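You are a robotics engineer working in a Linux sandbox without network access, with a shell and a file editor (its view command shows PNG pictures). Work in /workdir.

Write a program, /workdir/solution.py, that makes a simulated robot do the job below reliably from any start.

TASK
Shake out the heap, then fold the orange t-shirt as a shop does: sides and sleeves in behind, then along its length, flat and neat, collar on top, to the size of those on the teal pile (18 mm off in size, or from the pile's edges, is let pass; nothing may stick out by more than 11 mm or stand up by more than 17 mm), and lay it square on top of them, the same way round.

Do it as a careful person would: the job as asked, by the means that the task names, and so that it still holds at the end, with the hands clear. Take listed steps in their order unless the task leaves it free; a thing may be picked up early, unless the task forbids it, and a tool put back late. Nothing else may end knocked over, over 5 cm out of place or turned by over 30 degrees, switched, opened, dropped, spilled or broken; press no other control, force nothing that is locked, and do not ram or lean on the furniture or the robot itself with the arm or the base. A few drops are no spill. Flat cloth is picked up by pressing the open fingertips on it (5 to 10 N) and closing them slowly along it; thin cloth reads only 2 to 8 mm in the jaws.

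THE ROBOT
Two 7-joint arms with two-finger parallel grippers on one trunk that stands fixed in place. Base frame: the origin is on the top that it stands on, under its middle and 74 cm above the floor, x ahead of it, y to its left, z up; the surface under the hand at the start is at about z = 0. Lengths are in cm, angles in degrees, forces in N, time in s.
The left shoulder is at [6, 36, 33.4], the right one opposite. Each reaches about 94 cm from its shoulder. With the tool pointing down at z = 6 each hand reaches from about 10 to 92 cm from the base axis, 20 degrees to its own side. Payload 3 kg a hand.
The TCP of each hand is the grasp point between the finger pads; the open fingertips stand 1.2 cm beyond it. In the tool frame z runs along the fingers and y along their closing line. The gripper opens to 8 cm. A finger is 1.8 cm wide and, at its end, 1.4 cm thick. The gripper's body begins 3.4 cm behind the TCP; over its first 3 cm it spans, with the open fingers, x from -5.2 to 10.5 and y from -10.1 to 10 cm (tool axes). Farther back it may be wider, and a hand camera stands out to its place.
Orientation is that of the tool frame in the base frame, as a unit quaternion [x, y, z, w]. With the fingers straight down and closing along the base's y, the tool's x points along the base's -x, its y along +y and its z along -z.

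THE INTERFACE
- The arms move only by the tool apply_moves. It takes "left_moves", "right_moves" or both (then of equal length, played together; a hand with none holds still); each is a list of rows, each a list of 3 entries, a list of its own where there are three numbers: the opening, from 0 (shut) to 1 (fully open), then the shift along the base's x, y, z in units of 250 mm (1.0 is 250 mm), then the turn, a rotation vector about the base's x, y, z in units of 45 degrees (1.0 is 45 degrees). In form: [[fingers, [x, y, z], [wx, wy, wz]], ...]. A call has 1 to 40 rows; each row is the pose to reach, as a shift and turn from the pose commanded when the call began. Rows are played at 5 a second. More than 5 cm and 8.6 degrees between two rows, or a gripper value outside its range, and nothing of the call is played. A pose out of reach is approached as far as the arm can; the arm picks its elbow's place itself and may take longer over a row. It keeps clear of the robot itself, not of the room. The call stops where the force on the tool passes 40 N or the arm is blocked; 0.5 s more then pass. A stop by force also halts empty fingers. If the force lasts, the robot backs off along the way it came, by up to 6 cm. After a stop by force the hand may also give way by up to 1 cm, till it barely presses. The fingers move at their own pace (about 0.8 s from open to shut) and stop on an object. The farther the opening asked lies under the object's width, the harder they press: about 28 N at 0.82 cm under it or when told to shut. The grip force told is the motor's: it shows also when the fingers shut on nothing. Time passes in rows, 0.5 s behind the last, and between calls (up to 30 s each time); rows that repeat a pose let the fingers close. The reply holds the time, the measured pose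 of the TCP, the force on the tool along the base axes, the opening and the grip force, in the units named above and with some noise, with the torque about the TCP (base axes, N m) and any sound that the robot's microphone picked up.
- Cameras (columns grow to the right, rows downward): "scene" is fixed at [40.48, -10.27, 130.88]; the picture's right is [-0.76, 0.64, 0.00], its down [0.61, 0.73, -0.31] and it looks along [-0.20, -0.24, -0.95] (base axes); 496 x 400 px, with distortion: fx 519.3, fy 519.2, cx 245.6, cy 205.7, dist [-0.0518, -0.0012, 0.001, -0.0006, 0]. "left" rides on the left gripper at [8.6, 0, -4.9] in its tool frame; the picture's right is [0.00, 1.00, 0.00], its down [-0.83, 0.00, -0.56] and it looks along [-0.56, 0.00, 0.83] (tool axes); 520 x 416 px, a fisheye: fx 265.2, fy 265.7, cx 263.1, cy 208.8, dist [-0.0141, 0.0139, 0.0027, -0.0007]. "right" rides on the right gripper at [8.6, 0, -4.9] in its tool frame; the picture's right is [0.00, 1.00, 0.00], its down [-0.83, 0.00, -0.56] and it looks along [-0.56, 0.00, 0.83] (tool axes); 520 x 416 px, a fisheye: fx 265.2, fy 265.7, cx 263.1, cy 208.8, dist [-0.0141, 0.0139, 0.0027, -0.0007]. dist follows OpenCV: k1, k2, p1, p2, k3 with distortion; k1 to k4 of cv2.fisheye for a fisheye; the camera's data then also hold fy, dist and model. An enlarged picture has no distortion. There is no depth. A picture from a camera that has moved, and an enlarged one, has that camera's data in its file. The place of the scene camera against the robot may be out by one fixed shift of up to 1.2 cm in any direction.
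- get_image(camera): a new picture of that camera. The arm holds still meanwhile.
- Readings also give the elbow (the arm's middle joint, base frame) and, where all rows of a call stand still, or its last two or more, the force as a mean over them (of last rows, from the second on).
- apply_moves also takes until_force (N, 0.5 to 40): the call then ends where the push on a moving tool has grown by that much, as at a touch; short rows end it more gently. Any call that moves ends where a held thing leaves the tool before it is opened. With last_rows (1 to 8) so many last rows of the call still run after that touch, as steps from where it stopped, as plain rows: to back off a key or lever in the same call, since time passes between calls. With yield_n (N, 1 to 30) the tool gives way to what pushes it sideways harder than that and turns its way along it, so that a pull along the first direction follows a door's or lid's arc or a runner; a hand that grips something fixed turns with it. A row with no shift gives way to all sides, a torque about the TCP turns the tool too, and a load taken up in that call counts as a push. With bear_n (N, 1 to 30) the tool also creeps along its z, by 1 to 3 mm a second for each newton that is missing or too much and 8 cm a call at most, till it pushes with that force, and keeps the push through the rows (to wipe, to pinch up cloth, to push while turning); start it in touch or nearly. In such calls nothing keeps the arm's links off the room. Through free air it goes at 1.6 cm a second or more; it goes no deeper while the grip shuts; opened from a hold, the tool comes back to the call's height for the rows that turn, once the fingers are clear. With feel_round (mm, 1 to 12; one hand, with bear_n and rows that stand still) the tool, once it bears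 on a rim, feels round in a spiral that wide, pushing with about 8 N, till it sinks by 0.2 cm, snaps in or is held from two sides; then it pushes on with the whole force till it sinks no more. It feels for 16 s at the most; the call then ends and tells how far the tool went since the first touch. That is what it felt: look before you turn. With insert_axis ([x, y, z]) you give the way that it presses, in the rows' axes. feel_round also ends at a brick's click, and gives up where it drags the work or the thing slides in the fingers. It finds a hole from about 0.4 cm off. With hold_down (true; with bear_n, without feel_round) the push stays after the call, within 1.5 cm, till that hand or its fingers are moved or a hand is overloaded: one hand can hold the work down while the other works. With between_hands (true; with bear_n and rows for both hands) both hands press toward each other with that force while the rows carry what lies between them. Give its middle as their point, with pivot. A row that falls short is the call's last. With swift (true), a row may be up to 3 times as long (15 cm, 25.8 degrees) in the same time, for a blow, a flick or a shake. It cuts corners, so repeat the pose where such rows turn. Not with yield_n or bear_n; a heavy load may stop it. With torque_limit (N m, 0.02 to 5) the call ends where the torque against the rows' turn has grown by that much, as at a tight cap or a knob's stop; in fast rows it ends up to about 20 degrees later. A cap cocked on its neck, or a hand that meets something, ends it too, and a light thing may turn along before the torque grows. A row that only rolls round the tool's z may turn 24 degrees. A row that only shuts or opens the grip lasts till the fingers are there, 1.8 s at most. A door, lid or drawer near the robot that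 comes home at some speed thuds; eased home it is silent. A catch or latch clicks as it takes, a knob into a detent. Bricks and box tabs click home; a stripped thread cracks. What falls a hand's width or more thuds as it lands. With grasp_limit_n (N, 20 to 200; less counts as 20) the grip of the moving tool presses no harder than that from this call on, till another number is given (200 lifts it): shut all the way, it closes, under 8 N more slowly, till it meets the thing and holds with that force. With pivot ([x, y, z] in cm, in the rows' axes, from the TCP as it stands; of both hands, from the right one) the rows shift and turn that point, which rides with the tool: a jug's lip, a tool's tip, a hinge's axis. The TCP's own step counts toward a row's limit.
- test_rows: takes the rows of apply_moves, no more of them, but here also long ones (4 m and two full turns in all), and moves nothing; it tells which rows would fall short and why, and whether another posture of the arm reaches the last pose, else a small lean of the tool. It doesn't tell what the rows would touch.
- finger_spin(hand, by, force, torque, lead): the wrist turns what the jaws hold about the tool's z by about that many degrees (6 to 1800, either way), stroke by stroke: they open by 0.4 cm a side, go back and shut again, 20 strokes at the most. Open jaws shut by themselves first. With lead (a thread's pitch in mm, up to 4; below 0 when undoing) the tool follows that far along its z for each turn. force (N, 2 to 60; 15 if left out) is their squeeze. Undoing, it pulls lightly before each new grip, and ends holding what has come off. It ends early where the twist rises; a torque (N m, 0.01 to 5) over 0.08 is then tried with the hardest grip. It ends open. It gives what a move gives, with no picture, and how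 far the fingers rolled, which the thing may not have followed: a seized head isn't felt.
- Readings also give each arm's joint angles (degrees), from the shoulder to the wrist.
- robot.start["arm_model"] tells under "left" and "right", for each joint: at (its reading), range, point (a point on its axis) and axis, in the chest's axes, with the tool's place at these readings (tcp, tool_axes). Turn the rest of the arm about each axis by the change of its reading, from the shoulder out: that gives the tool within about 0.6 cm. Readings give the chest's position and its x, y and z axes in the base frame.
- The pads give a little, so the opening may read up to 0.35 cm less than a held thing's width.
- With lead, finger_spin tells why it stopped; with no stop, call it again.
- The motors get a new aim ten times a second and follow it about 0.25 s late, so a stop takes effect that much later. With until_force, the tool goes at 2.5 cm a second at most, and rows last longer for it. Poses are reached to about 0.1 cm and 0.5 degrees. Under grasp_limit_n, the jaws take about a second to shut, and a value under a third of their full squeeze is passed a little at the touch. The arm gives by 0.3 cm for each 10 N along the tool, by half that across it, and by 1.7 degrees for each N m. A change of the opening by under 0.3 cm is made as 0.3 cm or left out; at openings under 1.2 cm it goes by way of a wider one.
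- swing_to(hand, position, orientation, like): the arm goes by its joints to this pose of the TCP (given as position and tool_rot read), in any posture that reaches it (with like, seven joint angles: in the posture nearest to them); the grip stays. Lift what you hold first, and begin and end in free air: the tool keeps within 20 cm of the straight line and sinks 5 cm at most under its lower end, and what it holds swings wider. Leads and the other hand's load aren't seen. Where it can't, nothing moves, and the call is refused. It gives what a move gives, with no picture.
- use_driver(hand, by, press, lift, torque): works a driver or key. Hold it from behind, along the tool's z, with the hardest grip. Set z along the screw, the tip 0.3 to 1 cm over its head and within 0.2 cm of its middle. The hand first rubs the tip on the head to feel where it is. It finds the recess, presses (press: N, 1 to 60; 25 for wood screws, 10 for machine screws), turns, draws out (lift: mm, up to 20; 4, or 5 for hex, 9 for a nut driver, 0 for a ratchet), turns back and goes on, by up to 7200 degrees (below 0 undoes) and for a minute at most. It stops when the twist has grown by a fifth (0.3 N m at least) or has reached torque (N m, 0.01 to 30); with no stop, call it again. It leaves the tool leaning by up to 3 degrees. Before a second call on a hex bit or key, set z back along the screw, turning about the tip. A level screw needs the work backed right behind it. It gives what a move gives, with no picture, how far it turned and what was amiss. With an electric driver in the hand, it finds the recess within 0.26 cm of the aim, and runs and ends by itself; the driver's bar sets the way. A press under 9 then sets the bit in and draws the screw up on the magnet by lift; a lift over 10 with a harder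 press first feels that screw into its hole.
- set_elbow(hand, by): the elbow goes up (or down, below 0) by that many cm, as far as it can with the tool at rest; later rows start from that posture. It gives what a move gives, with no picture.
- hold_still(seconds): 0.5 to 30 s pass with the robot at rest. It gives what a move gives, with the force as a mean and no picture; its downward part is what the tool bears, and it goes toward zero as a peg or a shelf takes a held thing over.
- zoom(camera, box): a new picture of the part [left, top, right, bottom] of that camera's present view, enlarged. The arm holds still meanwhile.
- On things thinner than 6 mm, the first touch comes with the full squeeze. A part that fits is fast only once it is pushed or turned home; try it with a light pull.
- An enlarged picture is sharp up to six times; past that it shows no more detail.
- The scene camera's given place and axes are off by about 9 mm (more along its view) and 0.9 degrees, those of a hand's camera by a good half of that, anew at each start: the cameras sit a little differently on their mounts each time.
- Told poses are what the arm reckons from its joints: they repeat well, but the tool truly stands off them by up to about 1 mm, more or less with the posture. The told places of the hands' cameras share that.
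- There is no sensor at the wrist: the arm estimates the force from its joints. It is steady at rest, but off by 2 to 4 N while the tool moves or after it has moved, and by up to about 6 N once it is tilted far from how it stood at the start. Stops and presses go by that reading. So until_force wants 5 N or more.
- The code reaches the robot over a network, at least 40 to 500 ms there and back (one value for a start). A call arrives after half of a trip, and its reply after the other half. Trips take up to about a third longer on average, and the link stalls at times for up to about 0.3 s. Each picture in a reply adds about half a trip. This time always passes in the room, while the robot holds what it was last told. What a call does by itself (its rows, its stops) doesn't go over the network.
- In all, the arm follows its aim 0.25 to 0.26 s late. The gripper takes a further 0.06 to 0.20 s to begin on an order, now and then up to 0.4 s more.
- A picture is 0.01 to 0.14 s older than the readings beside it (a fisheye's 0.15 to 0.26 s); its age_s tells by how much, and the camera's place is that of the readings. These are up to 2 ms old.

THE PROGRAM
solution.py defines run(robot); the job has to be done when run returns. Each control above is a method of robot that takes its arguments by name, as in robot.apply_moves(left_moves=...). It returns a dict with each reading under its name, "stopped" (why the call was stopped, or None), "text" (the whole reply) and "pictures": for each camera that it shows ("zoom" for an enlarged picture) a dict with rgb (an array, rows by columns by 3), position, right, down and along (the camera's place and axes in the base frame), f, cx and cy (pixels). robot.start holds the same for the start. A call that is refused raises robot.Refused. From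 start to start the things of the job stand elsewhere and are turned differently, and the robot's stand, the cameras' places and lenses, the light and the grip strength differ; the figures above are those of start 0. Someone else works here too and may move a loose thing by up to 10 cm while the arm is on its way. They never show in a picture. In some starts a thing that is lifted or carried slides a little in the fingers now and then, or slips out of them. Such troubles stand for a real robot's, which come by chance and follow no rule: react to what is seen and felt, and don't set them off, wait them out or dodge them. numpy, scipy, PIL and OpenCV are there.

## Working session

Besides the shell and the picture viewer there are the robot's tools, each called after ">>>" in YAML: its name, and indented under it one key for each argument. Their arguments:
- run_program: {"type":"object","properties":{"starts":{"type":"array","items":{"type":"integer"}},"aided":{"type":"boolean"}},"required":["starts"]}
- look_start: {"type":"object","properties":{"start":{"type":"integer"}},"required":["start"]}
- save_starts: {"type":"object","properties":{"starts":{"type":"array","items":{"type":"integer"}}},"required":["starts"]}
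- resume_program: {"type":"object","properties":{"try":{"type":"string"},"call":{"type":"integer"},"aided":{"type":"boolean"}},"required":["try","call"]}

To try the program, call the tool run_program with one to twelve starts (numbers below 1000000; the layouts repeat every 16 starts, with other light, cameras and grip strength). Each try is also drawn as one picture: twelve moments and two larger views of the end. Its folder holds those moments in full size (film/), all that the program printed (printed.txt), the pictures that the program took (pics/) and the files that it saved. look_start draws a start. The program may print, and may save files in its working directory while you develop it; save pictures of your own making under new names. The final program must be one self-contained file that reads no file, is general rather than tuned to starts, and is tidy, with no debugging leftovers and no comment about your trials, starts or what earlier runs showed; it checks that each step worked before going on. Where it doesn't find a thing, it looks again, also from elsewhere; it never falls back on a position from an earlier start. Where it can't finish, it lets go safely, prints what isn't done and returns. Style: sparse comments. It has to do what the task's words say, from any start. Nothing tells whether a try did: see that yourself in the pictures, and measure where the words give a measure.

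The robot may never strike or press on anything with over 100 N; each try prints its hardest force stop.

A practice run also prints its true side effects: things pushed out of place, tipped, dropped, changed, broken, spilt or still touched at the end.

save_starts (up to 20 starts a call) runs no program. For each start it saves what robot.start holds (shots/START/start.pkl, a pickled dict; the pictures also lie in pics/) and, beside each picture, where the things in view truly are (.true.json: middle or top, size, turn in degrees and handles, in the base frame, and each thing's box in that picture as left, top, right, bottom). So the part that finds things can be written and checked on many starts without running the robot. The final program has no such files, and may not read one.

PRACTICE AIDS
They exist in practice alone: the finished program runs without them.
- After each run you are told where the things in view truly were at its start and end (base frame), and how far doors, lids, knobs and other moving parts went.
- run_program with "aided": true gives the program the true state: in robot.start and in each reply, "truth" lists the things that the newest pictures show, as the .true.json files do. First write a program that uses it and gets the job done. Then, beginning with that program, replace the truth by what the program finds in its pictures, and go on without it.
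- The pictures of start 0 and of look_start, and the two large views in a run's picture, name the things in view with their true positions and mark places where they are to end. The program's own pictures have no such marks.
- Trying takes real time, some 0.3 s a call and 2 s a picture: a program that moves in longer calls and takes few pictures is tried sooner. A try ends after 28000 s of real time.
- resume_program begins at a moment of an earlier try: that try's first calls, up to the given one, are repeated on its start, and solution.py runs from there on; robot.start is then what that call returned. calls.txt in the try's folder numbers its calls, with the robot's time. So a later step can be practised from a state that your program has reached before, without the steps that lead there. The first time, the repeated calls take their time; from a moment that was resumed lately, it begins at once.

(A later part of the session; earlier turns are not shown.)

```bash
cd /workdir/dev && sed -n 1,420p job.py
```

```text
class Setback(Exception):
    pass


def expect(fine, otherwise):
    if not fine:
        raise Setback(otherwise)


def wrapped(hand, xy, yaw):
    """The same yaw, counted from the middle of the wrist's range, and how far from that middle it is."""
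    middle = heading(np.asarray(xy)[:2] - SHOULDER[hand][:2]) - 45 * SIDE[hand]
    off = (yaw - middle + 180) % 360 - 180
    return middle + off, abs(off)


def clear_of_bases(pos, rot):
    body = pos + np.array([[0, 7.5, -6], [0, -7.5, -6], [8, 0, -6], [0, 0, -20]]) @ np.swapaxes(rot.as_matrix(), -1, -2)
    return np.all([np.linalg.norm((body - base)[..., :2], axis=-1).min(-1) > 15 for base in SHOULDER.values()], 0)


def pinch_aim(hand, xy, yaw, lean=0, also=(), swivel=20):
    """The (yaw, lean) nearest to the wanted one with which the hand reaches xy, or None; `swivel` degrees of yaw weigh as 6 of lean."""
    change, leans = [a.ravel() for a in np.meshgrid(np.arange(-90, 270, 10.0), np.arange(-16, 31, 2.0))]
    yaws, off = wrapped(hand, xy, yaw + change)
    rot = Rot.from_euler("ZY", np.c_[yaws, leans], degrees=True) * DOWN
    fine = off < 152
    for p in (xy, *also):
        gap = wrist_gap(hand, at(p, 1.6), rot)
        fine &= (gap > WRIST_NEAR + 2) & (gap < WRIST_FAR - 0.5) & clear_of_bases(at(p, 1.6), rot)
    cost = np.abs((change + 90) % 180 - 90) / swivel + np.abs(leans - lean) / 6 + 2.0 * (change > 90)
    if fine.any():
        k = np.argmin(np.where(fine, cost, np.inf))
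        return yaws[k], leans[k]


def snap(view, xy, margin, front):
    """The point nearest to xy that lies `margin` inside the shirt's outline and well on the table."""
    inside = ndimage.distance_transform_edt(~view.table) * RES
    pts = view.xy[view.shirt & (np.abs(inside - margin) < 0.15) & (view.xy[..., 0] < front - 2.8)]
    expect(len(pts), "the shirt's outline is not as expected")
    return pts[np.argmin(np.linalg.norm(pts - xy, axis=1))]


def edge_line(pts, down, sign, skip=(7, 3)):
    """A side edge as a point and a direction; sign picks the side."""
    v, u = pts @ down, pts @ across(down) * sign
    bins = np.arange(v.min() + skip[0], v.max() - skip[1], 1.0)
    expect(len(bins) > 3, "the shirt's outline is not as expected")
    far = np.array([u[np.abs(v - b) < 0.5].max() for b in bins])
    slope, offset = stats.siegelslopes(far, bins)
    point = down * bins.mean() + across(down) * sign * (offset + slope * bins.mean() + RES / 2)
    return point, unit(down + across(down) * sign * slope)


def ends(pts, point, down):
    """Where a line through the shirt enters and leaves it."""
    v = ((pts - point) @ down)[np.abs((pts - point) @ across(down)) < 0.6]
    if not len(v):
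        raise Setback("the shirt's outline is not as expected")
    return point + down * v.min(), point + down * v.max()


def peak(pts, near, direction, radius):
    """The farthest point in a direction among those near a place."""
    pts = pts[np.linalg.norm(pts - near, axis=1) < radius]
    if not len(pts):
        raise Setback("the shirt's outline is not as expected")
    return pts[pts @ direction > (pts @ direction).max() - 0.25].mean(0)


class Strip:
    """The shirt with both sides folded in, measured along its middle."""

    def __init__(self, view, down, skip=(6, 3)):
        self.pts = view.xy[view.shirt]
        self.edges = [edge_line(self.pts, down, s, skip) for s in (1, -1)]
        self.down = unit(self.edges[0][1] + self.edges[1][1])
        self.side = across(self.down)
        v = self.pts @ self.down
        self.top, self.bottom = v.min(), v.max()
        self.neck = np.percentile(v, 0.3) - 0.3

    def edge(self, k, v):
        point, along = self.edges[k]
        return point + along * (v - point @ self.down) / (along @ self.down)

    def middle(self, v):
        return (self.edge(0, v) + self.edge(1, v)) / 2

    def width(self, v):
        return (self.edge(0, v) - self.edge(1, v)) @ self.side

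    def bulge(self):
        return max((sign * (self.pts - point) @ across(along)).max() for sign, (point, along) in zip((1, -1), self.edges))

    def end(self, v, u, k):
        return ends(self.pts, self.middle(v) + u * self.side, self.down)[k]


LOOK = ([44, 33, 48], (0, 22), 1)
PARK = {"left": ([42, 52, 45], (-45, 0), 1), "right": ([38, -38, 38], (45, 0), 1)}
POSTURE = {"left": [4, -17, 0, 113, 1, 106, 4], "right": [-4, -44, 0, 151, 0, 73, -49]}
FACING = {"left": -90, "right": 90}
LEFTWARD = np.array([0, 1.0])
PILE_TOP = 4.1


class Job:
    def __init__(self, robot):
        self.robot, self.arms, self.wood, self.pinched = robot, Arms(robot), {}, {}
        self.mount = {h: np.zeros(3) for h in HANDS}
        self.pile_left = 0
        self.truth = None

    def late(self):
        return self.arms.last["time_s"] - self.robot.start["time_s"] > V["limit"]

    def insist(self, fine, otherwise):
        """A flaw is a reason to start over for as long as there is time for that."""
        expect(fine or self.late(), otherwise)

    def go(self, **ways):
        if not self.arms.go(**ways):
            raise Setback(self.arms.last["stopped"] or "a place was out of reach")

    def picture(self, hand):
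        reply = self.robot.get_image(camera=hand)
        self.truth = truth(reply) or self.truth
        pic = self.placed(hand, reply["pictures"][hand])
        if hand not in self.wood:
            self.wood[hand] = wood_hue(pic)
        return pic

    def placed(self, hand, pic):
        return dict(pic, position=pic["position"] + self.arms.rot[hand].apply(self.mount[hand]))

    def zoom(self, pic, xy, half, z=0.5):
        uv = project(pic, np.array([[xy[0] + a, xy[1] + b, z] for a in (-half, half) for b in (-half, half)]))
        h, w = pic["rgb"].shape[:2]
        lo, hi = np.maximum(uv.min(0), 0), np.minimum(uv.max(0), [w - 1, h - 1])
        return self.placed("left", self.robot.zoom(camera="left", box=[int(v) for v in (*lo, *hi)])["pictures"]["zoom"])

    def calibrate(self):
        """Find each hand camera's true place from where it shows the fingers."""
        todo = list(HANDS)
        for shift in (0, 9, -9):
            self.go(**{h: [([38, {"left": 33, "right": -66}[h] + shift, 24], (0, 40), 0.6), (), ()] for h in todo})
            for h in list(todo):
                reply = self.robot.get_image(camera=h)
                error = mount_error(reply["pictures"][h], np.array(self.arms.last[h + "_position"]), self.arms.rot[h], self.arms.last[h + "_opening"])
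                log("mount", h, None if error is None else error * 10)
                if error is not None:
                    self.mount[h] = error
                    todo.remove(h)
            if not todo:
                return

    def view(self, *hands, z=0.4):
        self.shots = [(self.picture(h), self.wood[h]) for h in hands]
        return View(self.shots, z)

    def look(self, z=0.4):
        arms = self.arms
        near = {h: [([36, arms.pos[h][1], max(arms.pos[h][2], 26)],)] for h in HANDS if arms.pos[h][0] < 32}
        if near:
            arms.go(**near)
        arms.go(left=[LOOK, ()], right=[PARK["right"], ()])
        for h, pose in (("left", LOOK), ("right", PARK["right"])):
            if np.abs(np.array(arms.last[h + "_joint angles"]) - POSTURE[h]).max() > 28:
                log("posture", h, arms.last[h + "_joint angles"])
                arms.swing(h, *pose[:2], POSTURE[h])
        view = self.view("left", z=z)
        if not view.shirt.any() or view.xy[view.shirt][:, 1].min() < self.pile_left - 5:
            view = self.look_wide()
        return view

    def look_wide(self):
        """Look over the whole table with both hands, and from other places if the shirt does not show."""
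        for left, right in ((LOOK[0], [36, -45, 35]), ([46, 5, 50], [42, -62, 48]), ([48, 55, 50], [46, -22, 50])):
            self.go(left=[(left, *LOOK[1:]), ()], right=[(right, (0, 20), 1), ()])
            view = self.view("left", "right")
            if view.area() > 120:
                return view
        raise Setback("the shirt is nowhere to be seen")

    def holds(self, hand):
        return self.arms.grip[hand] == 0 and self.arms.last[hand + "_opening"] > 0.12

    def take(self, opening=0.5, top=0.4, above=12, force=7, **spots):
        """Pinch the cloth at each hand's (xy, aim)."""
        arms = self.arms
        if any(aim is None for _, aim in spots.values()):
            raise Setback("the cloth lies out of reach")
        for attempt in range(3):
            self.go(**{h: [(at(xy, top + above), aim, opening), (at(xy, top + 4),), (at(xy, top + 1.7),)] for h, (xy, aim) in spots.items()})
            arms.pinch(list(spots), force)
            say(arms.last, "pinch %.2f %d" % (opening, force))
            self.pinched.update({h: (xy, across(toward(aim[0])) * opening * 4) for h, (xy, aim) in spots.items()})
            spots = {h: s for h, s in spots.items() if not self.holds(h)}
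            if not spots:
                return
            opening, above = min(1, opening + 0.15), 4
            self.go(**{h: [(arms.pos[h] + [0, 0, 3],), (None, None, opening)] for h in spots})
        raise Setback("the cloth would not come between the fingers")

    def lift(self, *hands, by=5):
        arms = self.arms
        self.go(**{h: [(arms.pos[h] + [0, 0, by],), ()] for h in hands})
        arms.sync(hands)
        say(arms.last, "lifted")
        if not all(self.holds(h) for h in hands):
            raise Setback("the cloth slipped from the fingers")

    def span(self):
        """The length of cloth left between the two pinches."""
        (a, gather_a), (b, gather_b) = self.pinched["left"], self.pinched["right"]
        return np.linalg.norm(a - b) - abs(gather_a @ unit(a - b)) - abs(gather_b @ unit(a - b))

    def tighten(self, most):
        """Move the left hand outward until the resting right hand feels the cloth pull; gives the span that just keeps it taut."""
        arms = self.arms
        rest, pulls = arms.last["right_force"][1], []
        for _ in range(int(most / 2)):
            if not arms.play({"left": [(arms.pos["left"] + [0, 2, 0], arms.rot["left"], 0)] * 4}):
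                raise Setback("the cloth slipped from the fingers")
            pull = arms.last["right_force"][1] - rest
            pulls.append(pull)
            if pull > 1.5:
                break
        span = np.linalg.norm(arms.pos["left"] - arms.pos["right"])
        log("taut", span, np.array(pulls))
        return span - max(pull - V["pull"], 0) / 1.6

    def release(self, *hands, opening=0.35, away=(0, 0, 11)):
        arms = self.arms
        arms.play({h: [(arms.pos[h], arms.rot[h], opening)] for h in hands})
        self.go(**{h: [(arms.pos[h] + [0, 0, 3], None, opening), (arms.pos[h] + [0, 0, 3] + away,)] for h in hands})

    def put_down(self):
        """Lay down whatever the hands still hold and take them clear."""
        arms = self.arms
        arms.sync()
        say(arms.last, "put down", True)
        held = [h for h in HANDS if self.holds(h) and arms.pos[h][2] > 9]
        free = [h for h in HANDS if h not in held]
        if free:
            arms.play({h: [(arms.pos[h] + [0, 0, 1], arms.rot[h], max(0.5, arms.grip[h]))] for h in free})
            arms.go(**{h: [(at(arms.pos[h], max(arms.pos[h][2], 22)),)] for h in free})
            arms.go(**{h: [PARK[h]] for h in free})
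        if held:
            y = {"right": max(self.pile_left + 11, 20), "left": 52 if len(held) > 1 else 40}
            arms.go(**{h: [(at(arms.pos[h], 55),), ([46, y[h], 55], (FACING[h], 0)), ([46, y[h], 25],), ([29, y[h], 4],)] for h in held})
            self.release(*held)

    def shake(self, *hands, depth=9):
        arms = self.arms
        if not arms.play({h: [(arms.pos[h] - [0, 0, depth * s], arms.rot[h], 0) for s in (1, 0, 1, 0, 0)] for h in hands}, swift=True):
            raise Setback("the shake was cut short")

    def survey(self):
        self.calibrate()
        view = self.look_wide()
        self.front = np.median([view.xy[column, j, 0].max() for j, column in enumerate(view.table.T) if column.any()])
        self.find_pile(np.median(view.xy[view.pile][:, 1]) if view.pile.any() else 0)
        log("front", self.front, "pile left", self.pile_left)
        return view

    def find_pile(self, y):
        """Measure the pile from above: its middle, its size and the way from its collar to its fold."""
        for shift in (12, 2, 26, -10):
            self.go(left=[([42, max(y + shift, -22), 46], (0, 22), 1), ()])
            view = self.view("left", z=2.8)
            pts = view.xy[view.pile].astype(np.float32)
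            if not len(pts):
                continue
            centre, size, angle = cv2.minAreaRect(pts)
            along = toward(angle + 90 * (size[1] > size[0]))
            close = self.zoom(self.shots[0][0], centre, 16, 4)
            scores = [neckline(close, centre - max(size) / 2 * d, d, 4) for d in (along, -along)]
            log("pile", np.array(centre), np.array(size), heading(along * np.sign(scores[0] - scores[1])) + 90, np.array(scores) * 10)
            if 18 < min(size) and max(size) < 28 and len(pts) * RES**2 > 0.9 * np.prod(size) and abs(scores[0] - scores[1]) > 0.2:
                self.centre, self.along = np.array(centre), along * np.sign(scores[0] - scores[1])
                self.width, self.length = min(size) + 0.55, max(size) + 0.8
                self.pile, self.pile_left = pts[::7], pts[:, 1].max()
                return
        raise Setback("the teal pile is nowhere to be seen")

    def hang_length(self, watcher):
        pic, pos = self.picture(watcher), self.arms.pos[OTHER[watcher]]
        side = at(across(unit((pos - pic["position"])[:2])), 0)
        S, Z = np.meshgrid(np.arange(-25, 25, RES), np.arange(0, pos[2], RES))
        P = at(pos, 0) + S[..., None] * side + Z[..., None] * np.array([0, 0, 1])
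        seen = biggest(ndimage.binary_opening(sample(pic, orange(pic, self.wood[watcher]), P) > 0.15, iterations=2))
        if not seen.any():
            raise Setback("nothing hangs from the hand")
        return pos[2] - Z[seen].min()

    def grip_at(self, hand, xy, yaw, lean=0):
        """A hand's (xy, aim) if it can pinch there well clear of the pile, else None."""
        aim = pinch_aim(hand, xy, yaw, lean)
        if aim and np.linalg.norm(self.pile - xy, axis=1).min() > 6.5:
            return xy, aim

    def sharp_corner(self, view):
        """The most pointed corner of the outline that a hand can pinch upright."""
        cover = ndimage.gaussian_filter(view.shirt.astype(float), 1.5 / RES)
        rim = view.shirt & ndimage.binary_dilation(view.table, iterations=3) & (view.xy[..., 0] < self.front - 2)
        rim &= ~ndimage.binary_erosion(view.shirt)
        pts, found = view.xy[view.shirt], []
        for tip, blunt in sorted(zip(view.xy[rim], cover[rim]), key=lambda c: c[1])[:400:4]:
            d = unit(tip - pts[np.linalg.norm(pts - tip, axis=1) < 4].mean(0))
            hand = "right" if tip[1] < 27 else "left"
            grip = self.grip_at(hand, tip - 1.5 * d, heading(d), 10)
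            if grip:
                awkward = abs(grip[1][1] - 10) + abs((grip[1][0] - heading(d) + 180) % 360 - 180) / 10
                found.append((blunt + 0.003 * awkward + 0.1 * (hand == "left"), hand, grip))
        return min(found, key=lambda f: f[0])[1:] if found else None

    def any_grip(self, view):
        """A hand, a grip and its height: on a corner of the shirt, else on a part that lies on the pile."""
        corner = self.sharp_corner(view)
        if corner:
            return *corner, 0.4
        view = View(self.shots, PILE_TOP + 1.5)
        pts = view.xy[ndimage.binary_erosion(view.shirt, iterations=10)]
        pts = pts[np.all(np.abs((pts - self.centre) @ np.c_[self.along, across(self.along)]) < [self.length / 2 - 2.5, self.width / 2 - 2.5], 1)]
        expect(len(pts), "no corner of the shirt is in reach")
        xy = pts[np.argmax(pts @ (across(self.along) - self.along))]
        return "right", (xy, pinch_aim("right", xy, heading(self.along) + 90)), PILE_TOP + 1.6

    def known_grip(self, view, lie, hand, point, margin, turn=-90):
        """A grip on a point of the cut, if that lies bare and in reach."""
        xy = snap(view, lie.place(point), margin, self.front)
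        if np.linalg.norm(xy - lie.place(point)) < 3.5:
            return self.grip_at(hand, xy, heading(lie.place(point + np.array([0, 0.1])) - lie.place(point)) + turn)

    def next_move(self, view, lie):
        """Choose how to take up a shirt whose lie is known: by one side, across from corner to corner, or by one corner."""
        shoulder, cuff, corner = np.array([14, 5.8]), np.array([25.5, 12.2]), np.array([16, 46.8])
        for top, opposite in ((shoulder, 1), (shoulder, -1), (cuff, -1)):
            for s in (-1, 1):
                a, b = top * [s, 1], corner * [s * opposite, 1]
                if not (lie.bare(a) and abs(lie.depth(lie.unfolded(a))) > 4 and (lie.bare(b) or opposite == 1 and abs(lie.depth(lie.unfolded(b))) < 5)):
                    continue
                right, left = self.known_grip(view, lie, "right", a, 1.3), self.known_grip(view, lie, "left", b, 1.3, 170)
                if right and left and left[0][1] > right[0][1] + 12:
                    log("two hands", a, b, right, left)
                    return (self.lay_open, right, left) if opposite == 1 else (self.lay_across, right, left)
        for hand, point in (("right", shoulder), ("left", corner)):
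            for s in (1, -1):
                grip = lie.bare(point * [s, 1]) and self.known_grip(view, lie, hand, point * [s, 1], 1.6)
                if grip:
                    return self.spread, hand, grip

    def spread(self, hand, grip, top=0.4):
        """Shake the shirt from one hand, pinch its lowest tip with the other and lay it down between the two."""
        other, s, (xy, aim) = OTHER[hand], SIDE[hand], grip
        log("spread from", hand, xy, aim, top)
        expect(aim, "the cloth lies out of reach")
        self.go(**{other: [PARK[other]], hand: [(at(xy, 22), aim)]})
        self.take(top=top, **{hand: (xy, aim)})
        self.lift(hand)
        self.go(**{hand: [(at([max(xy[0], 38), xy[1]], 62), (FACING[hand] / 2, 0))]})
        self.go(**{hand: [([38, 25 + 5 * s, 66], (FACING[hand], 0))], other: [([40, 25 - 41 * s, 42], (FACING[other], -38), 1)]})
        self.shake(hand)
        self.robot.hold_still(seconds=0.8)
        length = self.hang_length(other)
        log("length", length)
        self.go(**{hand: [([38, 25 - 11 * s, length + 3],), ([38, 25 + 19 * s, max(length - 24, 12)],)]})
        self.go(**{other: [([38, 25 - 15 * s, 22], (FACING[other], 0), 0.6), ()]})
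        view = self.view(other)
        pts = view.xy[view.shirt]
        score = pts @ [-0.35, -s]
        tip = pts[score > score.max() - 0.7].mean(0)
        xy = tip + 1.8 * unit(pts[np.linalg.norm(pts - tip, axis=1) < 5].mean(0) - tip)
        log("tail", tip, xy)
        self.take(0.55, **{other: (xy, pinch_aim(other, xy, FACING[other]))})
        self.lay_diagonal(np.clip(length - 10, 32, 44), 20)

    def lay_across(self, right, left):
        self.take(right=right, left=left)
        self.lift(*HANDS)
        self.lay_diagonal(self.span() - 1, 14)

    def lay_diagonal(self, span, doubt):
        self.go(**{h: [([40, 27 + span * SIDE[h] / 2, 38], (FACING[h], 0))] for h in HANDS})
        self.lay_inward({h: (FACING[h], 0) for h in HANDS}, span, doubt, max(self.pile_left + 1.5, 11), 16.5, 22, 7)
        self.release(*HANDS, opening=0.5)

    def lay_inward(self, aims, span, doubt, y, x_right, x_left, shake):
        """Hang the shirt taut between both hands, shake it and draw it in over the table's edge."""
        def ways(*places):
            return {h: [([x + skew * SIDE[h] / 2, y + np.sqrt(span**2 - skew**2) * (h == "left"), z], aims[h]) for x, z, skew in places] for h in HANDS}

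        log("span", span)
        self.go(**ways((44, 38, 0), *[(49, 45, 0)] * 4))
        span = self.tighten(doubt)
        self.go(**ways((49, 45, 0)))
        self.shake(*HANDS, depth=shake)
        say(self.arms.last, "shaken")
        x_left = max(x_left, SHOULDER["left"][0] + np.sqrt(max(0, 25**2 - (y + span - SHOULDER["left"][1]) ** 2)))
        x, skew, out = (x_right + x_left) / 2, x_left - x_right, self.front + 7
        self.go(step=3.5, **ways((out, 45, 0), (out, V["drag"], 0), (out, V["drag"], 0), (x + 5, 6, skew), (x, 3, skew)))
        say(self.arms.last, "laid", True)

    def collar_y(self):
        return max(self.pile_left + 5, 13.5)

    def lay_open(self, right, left):
        """Hold the shirt by one side and lay it out flat, collar to the right."""
        self.take(0.46, right=right, left=left)
        self.lift(*HANDS)
        turn = 90 - heading(left[0] - right[0])
        aims = {"right": (np.clip(right[1][0] + turn, -20, 110), 0), "left": (np.clip(left[1][0] + 30, -90, 100), 0)}
        self.lay_inward(aims, self.span() - 1, 12, self.collar_y() + 6, 19.5, 17.5, 11)
        self.release(*HANDS)
```

```bash
cd /workdir/dev && sed -n 420,900p job.py
```

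```text
    def far_half(self, view):
        """The lie of the shirt, judged by the part that was drawn in last."""
        within = (view.xy[..., 0] > 26) & (view.xy[..., 0] < self.front - 0.3)
        lie = fit_lie(view, False, within, [[x, view.xy[view.shirt][:, 1].mean(), a, 1, 0] for x in (25, 29, 33, 37) for a in (80, 90)])
        log("far half", lie.q, "miss", lie.miss)
        return lie

    def face_up(self, lie):
        score = neckline(self.zoom(self.shots[0][0], lie.place([0, 3]), 10), lie.place([0, 0]), lie.down, 0.5)
        log("FACE", score, "true", self.truth and self.truth["own_corners"][3][0] > self.truth["own_corners"][2][0])
        return score > 0.65

    def far_corner(self, view, lie):
        return peak(view.xy[view.shirt], lie.place(HEM * [-1, 1]), lie.down - lie.side, 7)

    def flip(self, view, lie):
        """Lift the shirt by the far fold line and lay it face down with that side folded in."""
        pts = view.xy[view.shirt]
        corner = self.far_corner(view, lie)
        a, b = lie.place([V["flip_top"] - self.width / 2, 2.5]), corner + (HEM[0] - self.width / 2 - V["flip_hem"]) * lie.side
        log("corner", corner, lie.cut(corner))
        down = unit(b - a)
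        top, hem = ends(pts, a, down)
        top = top + 2.0 * down
        aims = {"right": pinch_aim("right", top, heading(down)), "left": (heading(down) - 90, 0)}
        log("flip grips", top, hem, aims)
        self.go(right=[(at(top, 12.4), aims["right"], 0.5)], left=[(at(hem, 12.4), aims["left"], 0.5)])
        for opening in V["hem_open"]:
            self.take_edges({"left": (hem, -down, aims["left"][0])}, opening, V["hem_rolls"], gap=opening - V["hem_bite"])
            if self.arms.last["left_opening"] > V["hem_both"]:
                break
            self.release("left", opening=0.5, away=(0, 1, 0))
        else:
            raise Setback("the fingers would not take both layers of the hem")
        self.pinched["left"] = hem - V["hem_bite"] * down, np.zeros(2)
        self.take(above=6, right=(top, aims["right"]))
        self.lift(*HANDS)
        aims = {h: (aims[h][0] + 83 - heading(down), 0) for h in HANDS}
        self.lay_inward(aims, self.span() - 1, 8, self.collar_y() + 3.5, 16.5, 21.5, 5)
        self.release(*HANDS)

    def half_folded(self, view):
        """The lie of the shirt if it is flat with the near side folded in, else None."""
        y = view.xy[view.shirt][:, 1].mean()
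        lie = fit_lie(view, True, view.xy[..., 0] < self.front - 0.3, [[x, y, a, 1, 0, -7, 18 - x] for x in (26, 29, 32) for a in (76, 83, 90)])
        folds = lie.depth(lie.unfolded([[0, 2], [0, LENGTH]])) - self.width / 2
        gaps = [np.linalg.norm(view.xy[view.shirt] - p, axis=1).min() for p in lie.place([NECK, NECK * [-1, 1], HEM * [-1, 1]])]
        log("half folded", lie.q, "miss", round(lie.miss * 1000), "fold at", folds + self.width / 2, "gaps", np.array(gaps))
        if lie.miss < 0.04 and max(gaps[:2]) < 0.8 and gaps[2] < 1.3 and np.all(np.abs(folds + 0.8) < 1.6) or lie.miss < 0.07 and self.late():
            return lie

    def open_out(self, view):
        """Work the shirt until it lies flat and face down, collar to the right, with the near side folded in."""
        done = None
        for _ in range(10):
            move = None
            if done == self.flip and (lie := self.half_folded(view)):
                return view, lie
            if done in (self.flip, self.lay_open):
                lie = self.far_half(view)
                if lie.miss < 0.085 and done == self.lay_open and self.face_up(lie):
                    move = self.flip, view, lie
                elif lie.miss < 0.17:
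                    grips = self.known_grip(view, lie, "right", np.array([-14, 5.8]), 1.3), self.grip_at("left", snap(view, self.far_corner(view, lie), 1.3, self.front), -90)
                    move = all(grips) and (self.lay_open, *grips)
            if not move and view.area() > 550:
                lie = fit_lie(view, True)
                log("lie", lie.q, "miss", lie.miss)
                move = lie.miss < 0.125 and self.next_move(view, lie)
            done, *how = move or (self.spread, *self.any_grip(view))
            log("MOVE", done.__name__, self.arms.last["time_s"])
            try:
                done(*how)
            except Setback as why:
                print("Taking the shirt up anew:", why)
                log("setback", why)
                self.put_down()
                done = None
            view = self.look()
        raise Setback("the shirt would not lie flat")

    def fold_outer(self, view, lie):
        """Turn the far side in by its sleeve and its hem."""
        out = lie.fold[0]
        down = across(out)
        pts = view.xy[view.shirt]
        seam = lie.place([[-u, 4.5 + 0.62 * (u - 16)] for u in np.arange(25, 17, -0.25)])
        along = unit(seam[0] - seam[-1])
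        inward = across(along)
        sleeve = ends(pts, seam[np.argmax(seam[:, 0] < self.front - 2)], inward)[0]
        hem = ends(pts, self.far_corner(view, lie) - V["corner_in"] * down, -out)[0]
        log("sleeve", sleeve, lie.cut(sleeve), lie.depth(sleeve), "hem", hem, lie.cut(hem), lie.depth(hem))
        yaw = {"left": heading(-down), "right": heading(along)}
        self.go(right=[(at(sleeve, 12), (yaw["right"], 0), 0.35)], left=[(at(hem, 12), (yaw["left"], 0), 0.4)])
        self.take_edges({"left": (hem, -out, yaw["left"])}, 3.2, (5.5, 6.5), gap=0.8)
        if not self.holds("left"):
            self.take(0.45, above=4, left=(hem - 1.2 * out, (yaw["left"], 0)))
        self.take(0.325, above=6, right=(sleeve + 0.9 * inward, (yaw["right"], 0)))
        sleeve, hem = sleeve + 2.2 * inward, hem - 2.4 * out
        flap = {"right": lie.depth(sleeve) - self.width + V["slim_top"], "left": lie.depth(hem) - self.width + V["slim_hem"]}

        def arc(xy, flap, gather, steps):
            fold, back = xy - flap * out, flap - gather
            while np.linalg.norm(fold - back * out - SHOULDER["left"][:2]) < 20.5:
                back -= 0.2
            return [at(fold + k * (flap if k > 0 else back) * out, z) for k, z in steps]

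        right = arc(sleeve, flap["right"], 2.2, ((0.65, 6), (0.1, 9.5), (-0.55, 9), (-1, 7.5)))
        left = arc(hem, flap["left"], V["hem_gather"], [(k, 1.6 + z * flap["left"]) for k, z in ((0.5, 0.6), (0, 0.9), (-0.6, 0.72), (-1, 0.46))])
        turn = 2 * (heading(down) - yaw["right"])
        self.go(step=2.5, turn=8.4, left=[(p,) for p in left], right=[(p, (yaw["right"] + turn * share, 0)) for p, share in zip(right, (0.15, 0.5, 0.85, 1))])
        say(self.arms.last, "outer")
        self.release(*HANDS, opening=0.55, away=[2, -3, 4])
        s = Strip(self.look(0.9), LEFTWARD)
        top, bottom = s.width(s.top + 4) - self.width, s.width(s.bottom - 2) - self.width
        log("strip", s.width(s.top + 4), s.width(s.bottom - 2), "length", s.bottom - s.top, "heading", heading(s.down), "ends", s.middle(s.top), s.middle(s.bottom), "bulge", s.bulge())
        if V["stereo"]:
            self.stereo(s.middle(s.top + 24), 26, 1)
        expect(max(abs(top), abs(bottom), abs(s.bottom - s.top - LENGTH), s.bulge()) < 5, "the far side did not fold in")
        self.insist(-2.8 < top < 0.3 and -4 < bottom < 0.3 and s.bottom - s.top > LENGTH - 0.8 and s.bulge() < 1.3, "the sides did not fold in evenly")
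        return s

    def stereo(self, xy, half, z):
        """Two close pictures from a little apart."""
        pics = []
        for shift in (0, 8):
            self.go(left=[(self.arms.pos["left"] + [0, shift, 0],), (), ()])
            self.shots = [(self.picture("left"), self.wood["left"])]
            pics.append(self.zoom(self.shots[0][0], xy, half, z))
        return pics

    def take_edges(self, spots, opening, rolls, lean=0, gap=0.3):
        """Hold an edge down with one finger and push it up with the other, which skims the table; a spot is (edge, inward, yaw)."""
        arms = self.arms

        def pose(h, width, roll):
            edge, inward, yaw = spots[h]
            s = np.sign(across(toward(yaw)) @ inward)
            rot = tool(yaw, lean, s * roll)
            pad, heel = rot.apply([0, s * width / 2, TIP]), rot.apply([[x, -s * (width / 2 + 1.4), TIP] for x in (-0.9, 0.9)])
            return at(edge + inward * (opening - gap) - pad[:2], -heel[:, 2].min() - 0.05), (yaw, lean, s * roll)

        first = {h: pose(h, opening, rolls[0]) for h in spots}
        self.go(**{h: [(p + [0, 0, 3], aim, opening / 8), (p + [0, 0, 1],), (p,), ()] for h, (p, aim) in first.items()})
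        say(arms.last, "down")
        steps = list(zip(np.linspace(opening, 2, 5), np.linspace(*rolls, 5)))[1:]
        rows = {h: [(pose(h, w, r)[0], tool(*pose(h, w, r)[1]), w / 8) for w, r in steps] for h in spots}
        for h in spots:
            rows[h] += [(rows[h][-1][0] + at(0.3 * spots[h][1], 0.05), rows[h][-1][1], 0)] * 3
            arms.aim[h] = np.array(pose(h, *steps[-1])[1])
        if not arms.play(rows):
            arms.play({h: [(arms.pos[h], arms.rot[h], 0)] * 2 for h in spots})
        say(arms.last, "edge")

    def take_shoulders(self, s):
        """Gives the hands' middle, half their span, and how far down the shirt they hold it."""
        arms = self.arms
        v = s.top + 3
        u = s.width(v) / 2 - V["inset_u"]
        inner = u
        while np.linalg.norm(s.middle(v) + inner * s.side - SHOULDER["left"][:2]) < 20.5:
            inner -= 0.2
        edges = {"right": s.end(v, inner, 0), "left": s.end(v, -u, 0)}
        yaw = heading(-s.side)
        yaws = {"left": yaw - 180, "right": yaw}
        arms.swing("left", [50, 33, 18], (-180, -12), [-81, 20, 84, 138, -23, 55, -159])
        arms.swing("right", [30, 8, 20], (0, -12), [12, 15, 51, 128, -35, 42, 87])
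        self.go(left=[(at(edges["left"] + [4, 2], 13), (yaw - 180, -12), 0.5)], right=[(at(edges["right"] - [0, 3], 12), (yaw, -12), 0.5)])
        bite = dict.fromkeys(HANDS, V["shoulder_open"] - 0.3)
        if V["shoulder_open"] < 5.5:
            self.take_edges({h: (edges[h], s.down, yaws[h]) for h in HANDS}, V["shoulder_open"], V["shoulder_rolls"], -12)
            self.go(**{h: [(arms.pos[h] + [0, 0, 2.5],), ()] for h in HANDS})
            say(arms.last, "up")
        missed = [h for h in HANDS if not self.holds(h)]
        if missed:
            self.take(0.7, 0.7, 4, 10, **{h: (edges[h] + 3 * s.down, (yaws[h], -12)) for h in missed})
            self.lift(*missed, by=2.5)
            bite.update(dict.fromkeys(missed, 5.8))
        held = {h: edges[h] + bite[h] * s.down for h in HANDS}
        log("shoulders", edges, u, inner, bite)
        return {h: np.array([(held[h] - s.middle(v)) @ s.side, held[h] @ s.down - s.neck]) for h in HANDS}

    def hem_half(self, down):
        """The middle of the hem and the direction of the part that lies on the table, each side seen by its own hand."""
        views = {h: self.view(h, z=0.5) for h in HANDS}
        for _ in range(2):
            edges, hem = [], []
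            for h, view in views.items():
                pts = view.xy[view.shirt]
                pts = pts[pts @ down > (pts @ down).max() - 14]
                edges.append(edge_line(pts, down, -SIDE[h], (0.5, 3)))
                hem.append(ends(pts, edges[-1][0] + 2.5 * SIDE[h] * across(down), edges[-1][1])[1] @ down)
            corners = [p + d * (np.mean(hem) - p @ down) / (d @ down) for p, d in edges]
            down = unit(edges[0][1] + edges[1][1])
        log("hem", np.array(corners), np.array(hem), [round(heading(e[1]), 1) for e in edges], np.linalg.norm(corners[0] - corners[1]))
        return np.mean(corners, 0), down

    def fold_length(self, s):
        """Draw the shoulders toward the pile, then lay them over onto the hem."""
        held = self.take_shoulders(s)
        depth = np.mean([v for _, v in held.values()])
        log("held", held)

        def ways(*poses):
            """A pose is where the middle of the line between the neck points would lie, the height, and the way that the shirt runs."""
            return {h: [(at(xy + u * across(down) + sense * (v - depth) * down, z), (heading(down) - 180 - 90 * SIDE[h], -12))
                        for xy, z, down, sense in poses] for h, (u, v) in held.items()}

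        y = max(self.pile_left + 23, 28)
        down = toward(97)
        hem = np.array([35.3, y])
        start = s.middle(s.neck + depth)
        self.go(step=2.5, **ways((start + [4, 0], 13, s.down, 1), ([41.5, max(y - 12, start[1])], 25, toward(105), 1), (hem - down * (50 - depth - 10.5), 22, down, 1),
                                 (hem - down * (50 - depth - 10.5), 22, down, 0), *[(hem - down * 22, 20, down, 0)] * 3))
        hem, down = self.hem_half(down)
        end = hem + (V["over"] - depth) * down
        self.go(step=2, **ways((end - 17 * down, 18, down, 0), *[(end - 8 * down, 11, down, -1)] * 3))
        hem, down = self.hem_half(down)
        end = hem + (V["over"] - depth) * down
        self.go(step=2, **ways((end - 1.5 * down, 4.6, down, -1), (end, 3.4, down, -1)))
        say(self.arms.last, "folded", True)
        arms = self.arms
        self.go(**{h: [(None, None, 0.35)] for h in HANDS})
        self.go(left=[(arms.pos["left"] + [0, 0, 5],), (arms.pos["left"] + [5, 0, 12],)], right=[(arms.pos["right"] + [0, 0, 5],), (arms.pos["right"] + [1, -14, 12],)])
        self.go(left=[([50, 36, 30], (-130, 0))], right=[([36, -28, 30], (30, 0))])
        return self.folded(down)

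    def folded(self, down):
        """Measure the folded shirt where it lies."""
        self.arms.swing("left", [42, self.centre[1] + 12, 46], (0, 22), [-35, -17, 0, 113, 1, 106, 4])
        self.find_pile(self.centre[1])
        view = View(self.shots, 1.4)
        expect(view.area() > 300, "the folded shirt is not where it was")
        s = Strip(view, down, (2.5, 6))
        s.fold = np.median([s.end(s.top + 3, u, 0) @ s.down for u in np.linspace(-9, 9, 7)])
        usual, most = rim(s.pts, s.middle(s.fold), -s.down)
        s.length = most[2]
        log("bundle", s.width(s.top + 2), s.width(s.top + 17), s.bottom - s.fold, heading(s.down), s.middle(s.fold), "usual", usual, "most", most)
        if V["stereo"]:
            self.stereo(s.middle(s.top + 12), 16, 1)
        expect(abs(s.length - self.length) < 5, "the shirt did not fold along its length")
        self.insist(-2 < most[1] + most[3] - self.width < 1.5 and np.all((most - usual)[[0, 1, 3]] < 1.2) and -3 < s.length - self.length < 1.8, "the halves did not meet evenly")
        return s

    def side_edge(self, hand, point, down):
        """Where the folded shirt's side lies beneath a hand that hovers over it."""
        view = self.view(hand, z=0.7)
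        outward = -SIDE[hand] * across(down)
        pts = view.xy[view.shirt & ndimage.binary_dilation(view.table, iterations=2)] - point
        v, u = pts @ down, pts @ outward
        near = [(b, u[k].max()) for b in np.arange(-5, 3.1, 0.5) if (k := (np.abs(v - b) < 0.25) & (np.abs(u) < 2.5)).any()]
        if len(near) < 5:
            raise Setback("the folded shirt is not where it was")
        slope, offset = stats.siegelslopes(*np.array(near).T[::-1])
        log("side", hand, offset, slope, len(near))
        return point + outward * (offset + RES / 2)

    def sides(self, half, *poses):
        """Ways for hands that hold the sides; a pose is (middle, height, heading from right to left hand, share of the lean for laying)."""
        lean, roll = {"left": 10, "right": -13}, {"left": V["roll_left"], "right": V["roll_right"]}

        def way(h, xy, z, yaw, share):
            r = 40 if h == "left" else 18
            r += (roll[h] - r) * share
            return at(xy + SIDE[h] * (half + TIP * np.sin(np.radians(r))) * toward(yaw), z), (yaw - 90 * SIDE[h], lean[h] * share, -r)
        return {h: [way(h, *pose) for pose in poses] for h in HANDS}

    def take_sides(self, s):
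        """Pinch both halves of the folded shirt at its two sides; gives the middle between the fingertips, half their span and its heading."""
        arms = self.arms
        v = s.fold + V["hang"]
        yaw = heading(-s.side)
        edge = {"right": s.edge(0, v), "left": s.edge(1, v)}
        self.go(left=[(at(edge["left"] + [6, 6], 26), (yaw - 90, 0, -10), 0.5)], right=[([34, -4, 28], (yaw + 90, 0, -10), 0.5)])
        tips = {}
        for h in HANDS:
            inward, aim = SIDE[h] * s.side, (yaw - 90 * SIDE[h], 0, -12)
            for opening in V["side_open"]:
                self.go(**{h: [(at(edge[h] - inward, 11), aim, 0.5)] * int(arms.pos[h][2] > 11) + [(at(edge[h], 7), aim, 0.5), (), ()]})
                edge[h] = self.side_edge(h, edge[h], s.down)
                self.take_edges({h: (edge[h], inward, aim[0])}, opening, (12 * 3.8 / opening, 18))
                tips[h] = (arms.pos[h] + arms.rot[h].apply([0, 0, TIP]))[:2]
                self.go(**{h: [(arms.pos[h] + [0, 0, 2],), ()]})
                say(arms.last, "up")
                if V["peek"]:
                    self.picture(h)
                if arms.last[h + "_opening"] > V["both"]:
                    break
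                self.go(step=1.5, **{h: [(arms.pos[h] - at(1.2 * inward, 1.3),), (None, None, 0.4), (arms.pos[h] + at(-2 * inward, 1),)]})
            else:
                raise Setback("the fingers would not take both halves")
            if h == "left":
                self.go(left=[(at(tips[h], 5.2), (aim[0], 0, -40))])
        return (edge["left"] + edge["right"]) / 2, np.linalg.norm(tips["left"] - tips["right"]) / 2 + V["spread"], yaw

    def stack(self, s):
        """Carry the folded shirt by its sides and lay it on the pile, fold first."""
        arms, along = self.arms, self.along
        centre = self.centre - V["aside"] * across(along)
        start, half, first = self.take_sides(s)
        last, top, hang = heading(along) + 90, PILE_TOP, V["hang"]
        clear, over, end = start - 14 * s.down, centre + along * (self.length / 2 + V["land"]), centre + along * (self.length / 2 + V["land"] - hang + V["fold_loss"])
        carry = [(start, 5.5, first, 0), (start - 2 * s.down, 10, first, 0), (start - 9 * s.down, 19, first, 0), (clear, 26, first, 0)]
        carry += [(clear + (over - clear) * t, 26, first + (last - first) * t, 0.4 * t) for t in (0.25, 0.5, 0.75, 1, 1, 1)]
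        self.go(step=2.5, turn=6, near=16, **self.sides(half, *carry))
        say(arms.last, "over", True)
        if arms.last["right_elbow"][2] < 57:
            arms.last = self.robot.set_elbow(hand="right", by=25)
            say(arms.last, "elbow", True)
        expect(all(self.holds(h) for h in HANDS), "the shirt slipped from the fingers")
        self.go(step=1.8, near=16, **self.sides(half, (over, top + hang + 1.5, last, 0.5), (end + along * 4.5, top + 8.5, last, 0.9), (end + along * 0.5, top + 5, last, 1), (end, top + V["drop"], last, 1)))
        say(arms.last, "stacked", True)
        side = at(across(along), 0)
        arms.go(step=1, near=16, **{h: [(arms.pos[h] + SIDE[h] * side * 0.6, None, 0.35), (arms.pos[h] + SIDE[h] * side * 1.5 + [0, 0, 1],), (arms.pos[h] + SIDE[h] * side * 1.5 + [0, 0, 3],)] for h in HANDS})
        self.go(near=16, **{h: [(arms.pos[h] + [9, 2 * SIDE[h], 12],)] for h in HANDS})
        self.go(left=[([45, 10, 35], (-10, 10))], right=[([40, -45, 35], (110, 0))])

    def flaws(self):
        """What is amiss with the shirt on the pile, seen from above."""
        centre, along = self.centre, self.along
        self.go(left=[(at(centre + [8, -4], 40), (0, 25), 1), ()], right=[([34, -56, 40], (60, 0)), ()])
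        pics = self.stereo(centre, 17, PILE_TOP + 1)
        view = View(self.shots, PILE_TOP + 1.6)
        if view.area() < 300:
            return ["the shirt is not on the pile"]
        usual, most = rim(view.xy[view.shirt], centre, along)
        xy, heights = relief(*pics, centre, PILE_TOP + 2.4)
        out = (xy - centre) @ np.array([along, across(along), -along, -across(along)]).T
        heights = heights[np.all(out < usual - [0.8, 0.8, 1.5, 0.8], -1)]
        pile = np.array([self.length, self.width] * 2) / 2
        collar = neckline(pics[0], centre - most[2] * along, along, PILE_TOP + 2)
        log("END usual", usual, "most", most, "h50", np.median(heights), "max", heights.max(), "neck", collar)
        checks = {"its size is off": max(np.abs((most - pile).reshape(2, 2).sum(0))) > 1.8,
                  "it is not square on the pile": max(np.abs(most - pile)) > 1.8,
                  "a part sticks out": max(most - usual) > V["out"],
                  "a part stands up": heights.max() - np.median(heights) > V["up"],
                  "its collar does not show where the pile's does": collar < 0.65}
        return [flaw for flaw, found in checks.items() if found]

    def work(self):
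        """Gives what is left undone."""
        view = self.survey()
        while True:
            try:
                self.stack(self.fold_length(self.fold_outer(*self.open_out(view))))
                flaws = self.flaws()
            except Setback as why:
                self.put_down()
                flaws = [str(why)]
            if not flaws or self.late():
                return flaws
            print("Starting over:", "; ".join(flaws))
            log("REDO", flaws)
            view = self.look()


V = dict(pull=2.0, hem_open=(4.3, 4.8, 5.3), hem_bite=3.5, hem_rolls=(4.5, 5.5), hem_both=0.2, flip_top=0.15, flip_hem=0.45, corner_in=1.8, slim_top=1.3, slim_hem=2.1, hem_gather=0.6, peek=0,
         drop=2.8, drag=14, inset_u=2.6, shoulder_open=3.8, shoulder_rolls=(4.5, 5.5), over=2.1, aside=0.3, out=1.6, up=2.3,
         roll_left=40, roll_right=6, hang=16.5, side_open=(3.9, 4.6, 5.2), both=0.5, spread=0.0, land=-0.9, fold_loss=1.0, stereo=1, limit=340)
```

```bash
cd /workdir/runs; nproc; for s in 50 51 45; do echo "== $s"; grep -E "^(mount|pile|front|strip|shoulders|held|hem |up |edge|folded|bundle|END|MOVE)" 045_start$s/log.txt | cut -c1-260; done; ls 045_start50 | head -20; ls ../dev
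```

```text
2
== 50
mount left [3.6, 2.2, -4.8]
mount right [6.2, -3.7, -9.3]
pile [28.8, -6.3] [23.4, 21.0] 94.4 [10.0, 2.8]
front 52.2 pile left 4.0
MOVE spread 9.6
MOVE lay_open 79.4
MOVE flip 120.6
edge real 1204 sim 129.7 L [39.6, 60.4, 1.5] 0.4 [0.1, 0.7, 1.1] R [39.8, 20.0, 12.4] 4.0 [-2.1, -1.0, 0.7] 
edge real 1584 sim 175.1 L [44.0, 59.3, 1.5] 0.3 [0.4, -1.0, 0.5] R [50.2, 21.0, 12.1] 2.85 [-0.4, -0.3, 1.8] 
strip 18.98 19.18 length 49.0 heading 86.32 ends [25.5, 13.2] [28.6, 62.1] bulge 0.35
edge real 2074 sim 228.1 L [32.9, 15.4, 1.7] 0.23 [-2.0, -1.6, 8.0] R [18.6, 17.9, 1.8] 0.45 [2.1, -1.3, 6.9] 
up real 2097 sim 229.3 L [32.8, 15.4, 4.1] 0.2 [-0.6, 0.3, 1.0] R [18.6, 17.8, 4.1] 0.42 [-0.2, 0.5, -0.4] 
shoulders {'right': array([18.71424088, 15.20551797]), 'left': array([32.36714311, 12.78924558])} 6.89 6.89 {'left': 3.5, 'right': 3.5}
held {'left': array([-6.88993841,  2.90359459]), 'right': array([6.88993841, 4.43823032])}
hem [[44.8, 29.5], [25.8, 27.9]] [25.7, 25.8] [np.float64(95.2), np.float64(94.5)] 19.1
hem [[44.7, 29.1], [25.9, 27.7]] [26.0, 25.8] [np.float64(95.3), np.float64(92.8)] 18.85
folded real 2354 sim 244.0 L [42.1, 28.1, 3.4] 0.17 [0.3, 0.4, 0.8] R [28.5, 25.6, 3.4] 0.42 [-0.2, -1.9, -1.0] 
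pile [28.8, -6.3] [23.4, 21.1] 94.18 [10.0, 3.0]
bundle 20.38 19.28 23.47 92.12 [36.5, 6.2] usual [0.1, 9.9, 22.1, 9.8] most [0.3, 10.1, 23.6, 10.1]
edge real 2537 sim 276.6 L [42.8, 22.9, 2.0] 0.62 [0.5, -0.6, 4.5] R [34.1, -4.1, 28.0] 4.03 [-0.2, 0.4, 1.7] 
up real 2558 sim 278.3 L [42.9, 22.9, 3.8] 0.53 [-2.9, -0.4, 0.0] R [34.1, -4.1, 28.0] 4.03 [-0.2, 0.5, 1.7] 
edge real 2717 sim 287.3 L [42.5, 22.9, 5.2] 0.5 [-1.2, -2.0, 0.0] R [28.8, 22.3, 2.2] 0.78 [-0.8, 0.9, 4.7] 
up real 2737 sim 288.6 L [42.5, 22.9, 5.2] 0.5 [-1.2, -2.1, 0.0] R [28.9, 22.3, 3.9] 0.75 [-0.3, -1.4, 0.7] 
END usual [11.8, 9.1, 10.5, 10.5] most [12.1, 9.5, 11.6, 11.0] h50 7.45 max 8.84 neck 0.95
== 51
mount left [3.5, 2.3, -6.5]
mount right [-1.7, -0.1, 2.1]
pile [34.0, -16.0] [20.8, 23.2] 90.0 [2.7, 9.9]
front 52.6 pile left -5.6
MOVE spread 8.7
MOVE lay_open 81.7
MOVE flip 121.7
edge real 1290 sim 129.9 L [38.6, 60.6, 1.5] 0.34 [0.6, 1.1, 0.8] R [40.6, 20.3, 12.4] 3.95 [-0.6, -1.7, -1.0] 
edge real 1755 sim 174.3 L [43.4, 57.4, 1.5] 0.27 [-1.0, 0.0, 0.8] R [49.8, 22.0, 12.0] 2.77 [-0.5, 0.8, -0.5] 
strip 21.24 18.67 length 48.09 heading 86.85 ends [25.4, 12.7] [28.0, 60.7] bulge 0.39
edge real 2013 sim 206.8 L [34.0, 17.0, 1.8] 0.34 [-1.5, 0.0, 5.0] R [17.3, 16.9, 1.7] 0.0 [0.5, -0.2, 0.6] 
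up real 2032 sim 207.8 L [34.0, 17.1, 4.1] 0.34 [-1.8, -0.3, 0.3] R [17.3, 16.9, 4.1] 0.0 [-0.4, -0.5, 0.1] 
shoulders {'right': array([17.39001757, 14.21156073]), 'left': array([33.51984391, 14.37137962])} 8.05 8.05 {'left': 3.5, 'right': 5.8}
held {'left': array([-8.04832515,  5.17025965]), 'right': array([8.04832515, 6.42398602])}
hem [[45.0, 26.5], [27.1, 25.6]] [24.8, 23.7] [np.float64(95.7), np.float64(90.0)] 17.97
hem [[45.0, 26.7], [26.9, 25.8]] [25.0, 23.9] [np.float64(95.7), np.float64(90.0)] 18.17
folded real 2345 sim 225.2 L [44.2, 23.6, 3.4] 0.34 [-0.6, -0.8, 0.9] R [28.1, 21.6, 3.5] 0.38 [0.1, -0.7, 1.1] 
pile [34.0, -16.0] [20.8, 23.2] 90.0 [2.6, 10.0]
bundle 20.22 18.7 21.37 96.48 [38.2, 5.2] usual [0.1, 9.7, 21.0, 9.9] most [0.3, 10.2, 21.5, 10.3]
edge real 2473 sim 251.7 L [43.0, 22.4, 2.1] 0.72 [1.8, 1.6, 6.4] R [34.0, -4.0, 28.0] 3.95 [0.4, 0.2, -1.7] 
up real 2485 sim 252.7 L [42.9, 22.4, 3.9] 0.68 [-0.1, -0.4, 0.4] R [34.0, -4.0, 28.0] 3.95 [0.3, 0.1, -1.7] 
edge real 2585 sim 260.5 L [42.6, 22.4, 5.2] 0.68 [0.6, 0.3, 2.6] R [28.5, 20.8, 2.2] 0.57 [0.7, 1.1, 2.4] 
up real 2605 sim 261.5 L [42.6, 22.4, 5.2] 0.68 [0.5, 0.3, 2.5] R [28.5, 20.7, 3.9] 0.57 [0.5, 1.0, -1.0] 
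END usual [12.3, 9.3, 9.5, 10.1] most [12.5, 9.9, 10.1, 10.5] h50 7.49 max 9.06 neck 0.94
MOVE spread 293.5
MOVE spread 358.8
MOVE lay_open 425.3
MOVE spread 464.0
== 45
mount left [-0.9, -0.3, 2.7]
mount right [1.3, -2.1, 2.5]
pile [32.6, -14.8] [21.0, 23.5] 68.5 [2.9, 10.0]
front 52.2 pile left -2.4
MOVE spread 7.8
MOVE lay_open 64.5
MOVE flip 98.8
edge real 1024 sim 106.3 L [39.6, 57.9, 1.5] 0.35 [-0.3, 1.5, 1.0] R [38.9, 18.0, 12.4] 3.98 [0.3, -0.2, 0.4] 
edge real 1282 sim 142.1 L [42.4, 57.2, 1.5] 0.31 [-0.4, 0.0, 2.4] R [49.3, 20.9, 12.0] 2.81 [0.0, -0.1, -0.2] 
strip 19.88 18.59 length 49.09 heading 86.28 ends [24.0, 12.3] [27.1, 61.3] bulge 0.15
edge real 1536 sim 178.2 L [31.8, 15.7, 1.8] 0.39 [-2.1, -1.5, 5.2] R [16.6, 16.6, 1.7] 0.27 [1.4, -0.8, 3.8] 
up real 1555 sim 179.2 L [31.8, 15.7, 4.2] 0.35 [-1.4, -0.9, 0.1] R [16.6, 16.5, 4.2] 0.27 [0.5, -0.2, 0.4] 
shoulders {'right': array([16.68419886, 13.83351956]), 'left': array([31.36700629, 12.96315285])} 7.35 7.35 {'left': 3.5, 'right': 3.5}
held {'left': array([-7.35417193,  3.79374675]), 'right': array([7.35417193, 3.71012117])}
hem [[44.6, 28.1], [27.1, 26.0]] [22.8, 22.6] [np.float64(99.5), np.float64(94.1)] 17.66
hem [[44.9, 27.6], [26.9, 25.9]] [23.7, 22.7] [np.float64(98.3), np.float64(92.2)] 18.14
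folded real 1822 sim 192.4 L [43.4, 25.7, 3.6] 0.39 [-1.5, -2.1, 4.4] R [28.7, 24.5, 3.4] 0.27 [0.1, -0.3, 0.8] 
pile [32.6, -14.8] [21.2, 23.5] 68.2 [2.7, 10.0]
bundle 20.0 19.58 21.96 98.42 [38.2, 6.0] usual [0.1, 9.9, 21.7, 9.9] most [0.4, 10.1, 22.1, 10.2]
edge real 1990 sim 218.3 L [42.8, 23.3, 2.1] 0.66 [0.9, 0.0, 4.5] R [34.0, -4.0, 28.1] 3.98 [0.2, -0.1, -0.4] 
up real 2012 sim 219.3 L [42.8, 23.2, 4.0] 0.66 [-0.3, -0.1, -0.2] R [34.0, -4.0, 28.1] 3.98 [0.1, -0.1, -0.4] 
edge real 2184 sim 226.8 L [42.4, 23.2, 5.3] 0.66 [-1.3, 0.3, 1.7] R [29.0, 21.4, 2.1] 0.55 [0.4, -0.3, 5.1] 
up real 2207 sim 227.8 L [42.4, 23.2, 5.3] 0.66 [-1.1, 0.3, 1.7] R [28.9, 21.2, 3.9] 0.55 [0.0, 0.5, 0.9] 
END usual [12.1, 9.3, 10.7, 10.4] most [12.3, 9.9, 11.6, 10.5] h50 7.57 max 8.69 neck 1.0
calls.txt
film
film.png
log.txt
pics
printed.txt
solution.py
base.py
build.sh
chk.py
common.py
dbg.py
dry.py
dry_head.py
end.py
exp1.py
exp2.py
fake.py
fast.py
fin.py
job.py
job_016.py
job_017.py
job_028.py
job_036.py
job_043.py
job_045.py
job_old.py
kin.py
looks.py
main.py
mk.py
mkdry.sh
necks.py
raw.py
relief.py
res.py
shape.py
shape_043.py
sheet.py
show.sh
smoke.py
stage.py
strip.py
t1.py
t2.py
t3.py
t4.py
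t5.py
t6.py
tails.py
tmp.py
viz.py
```

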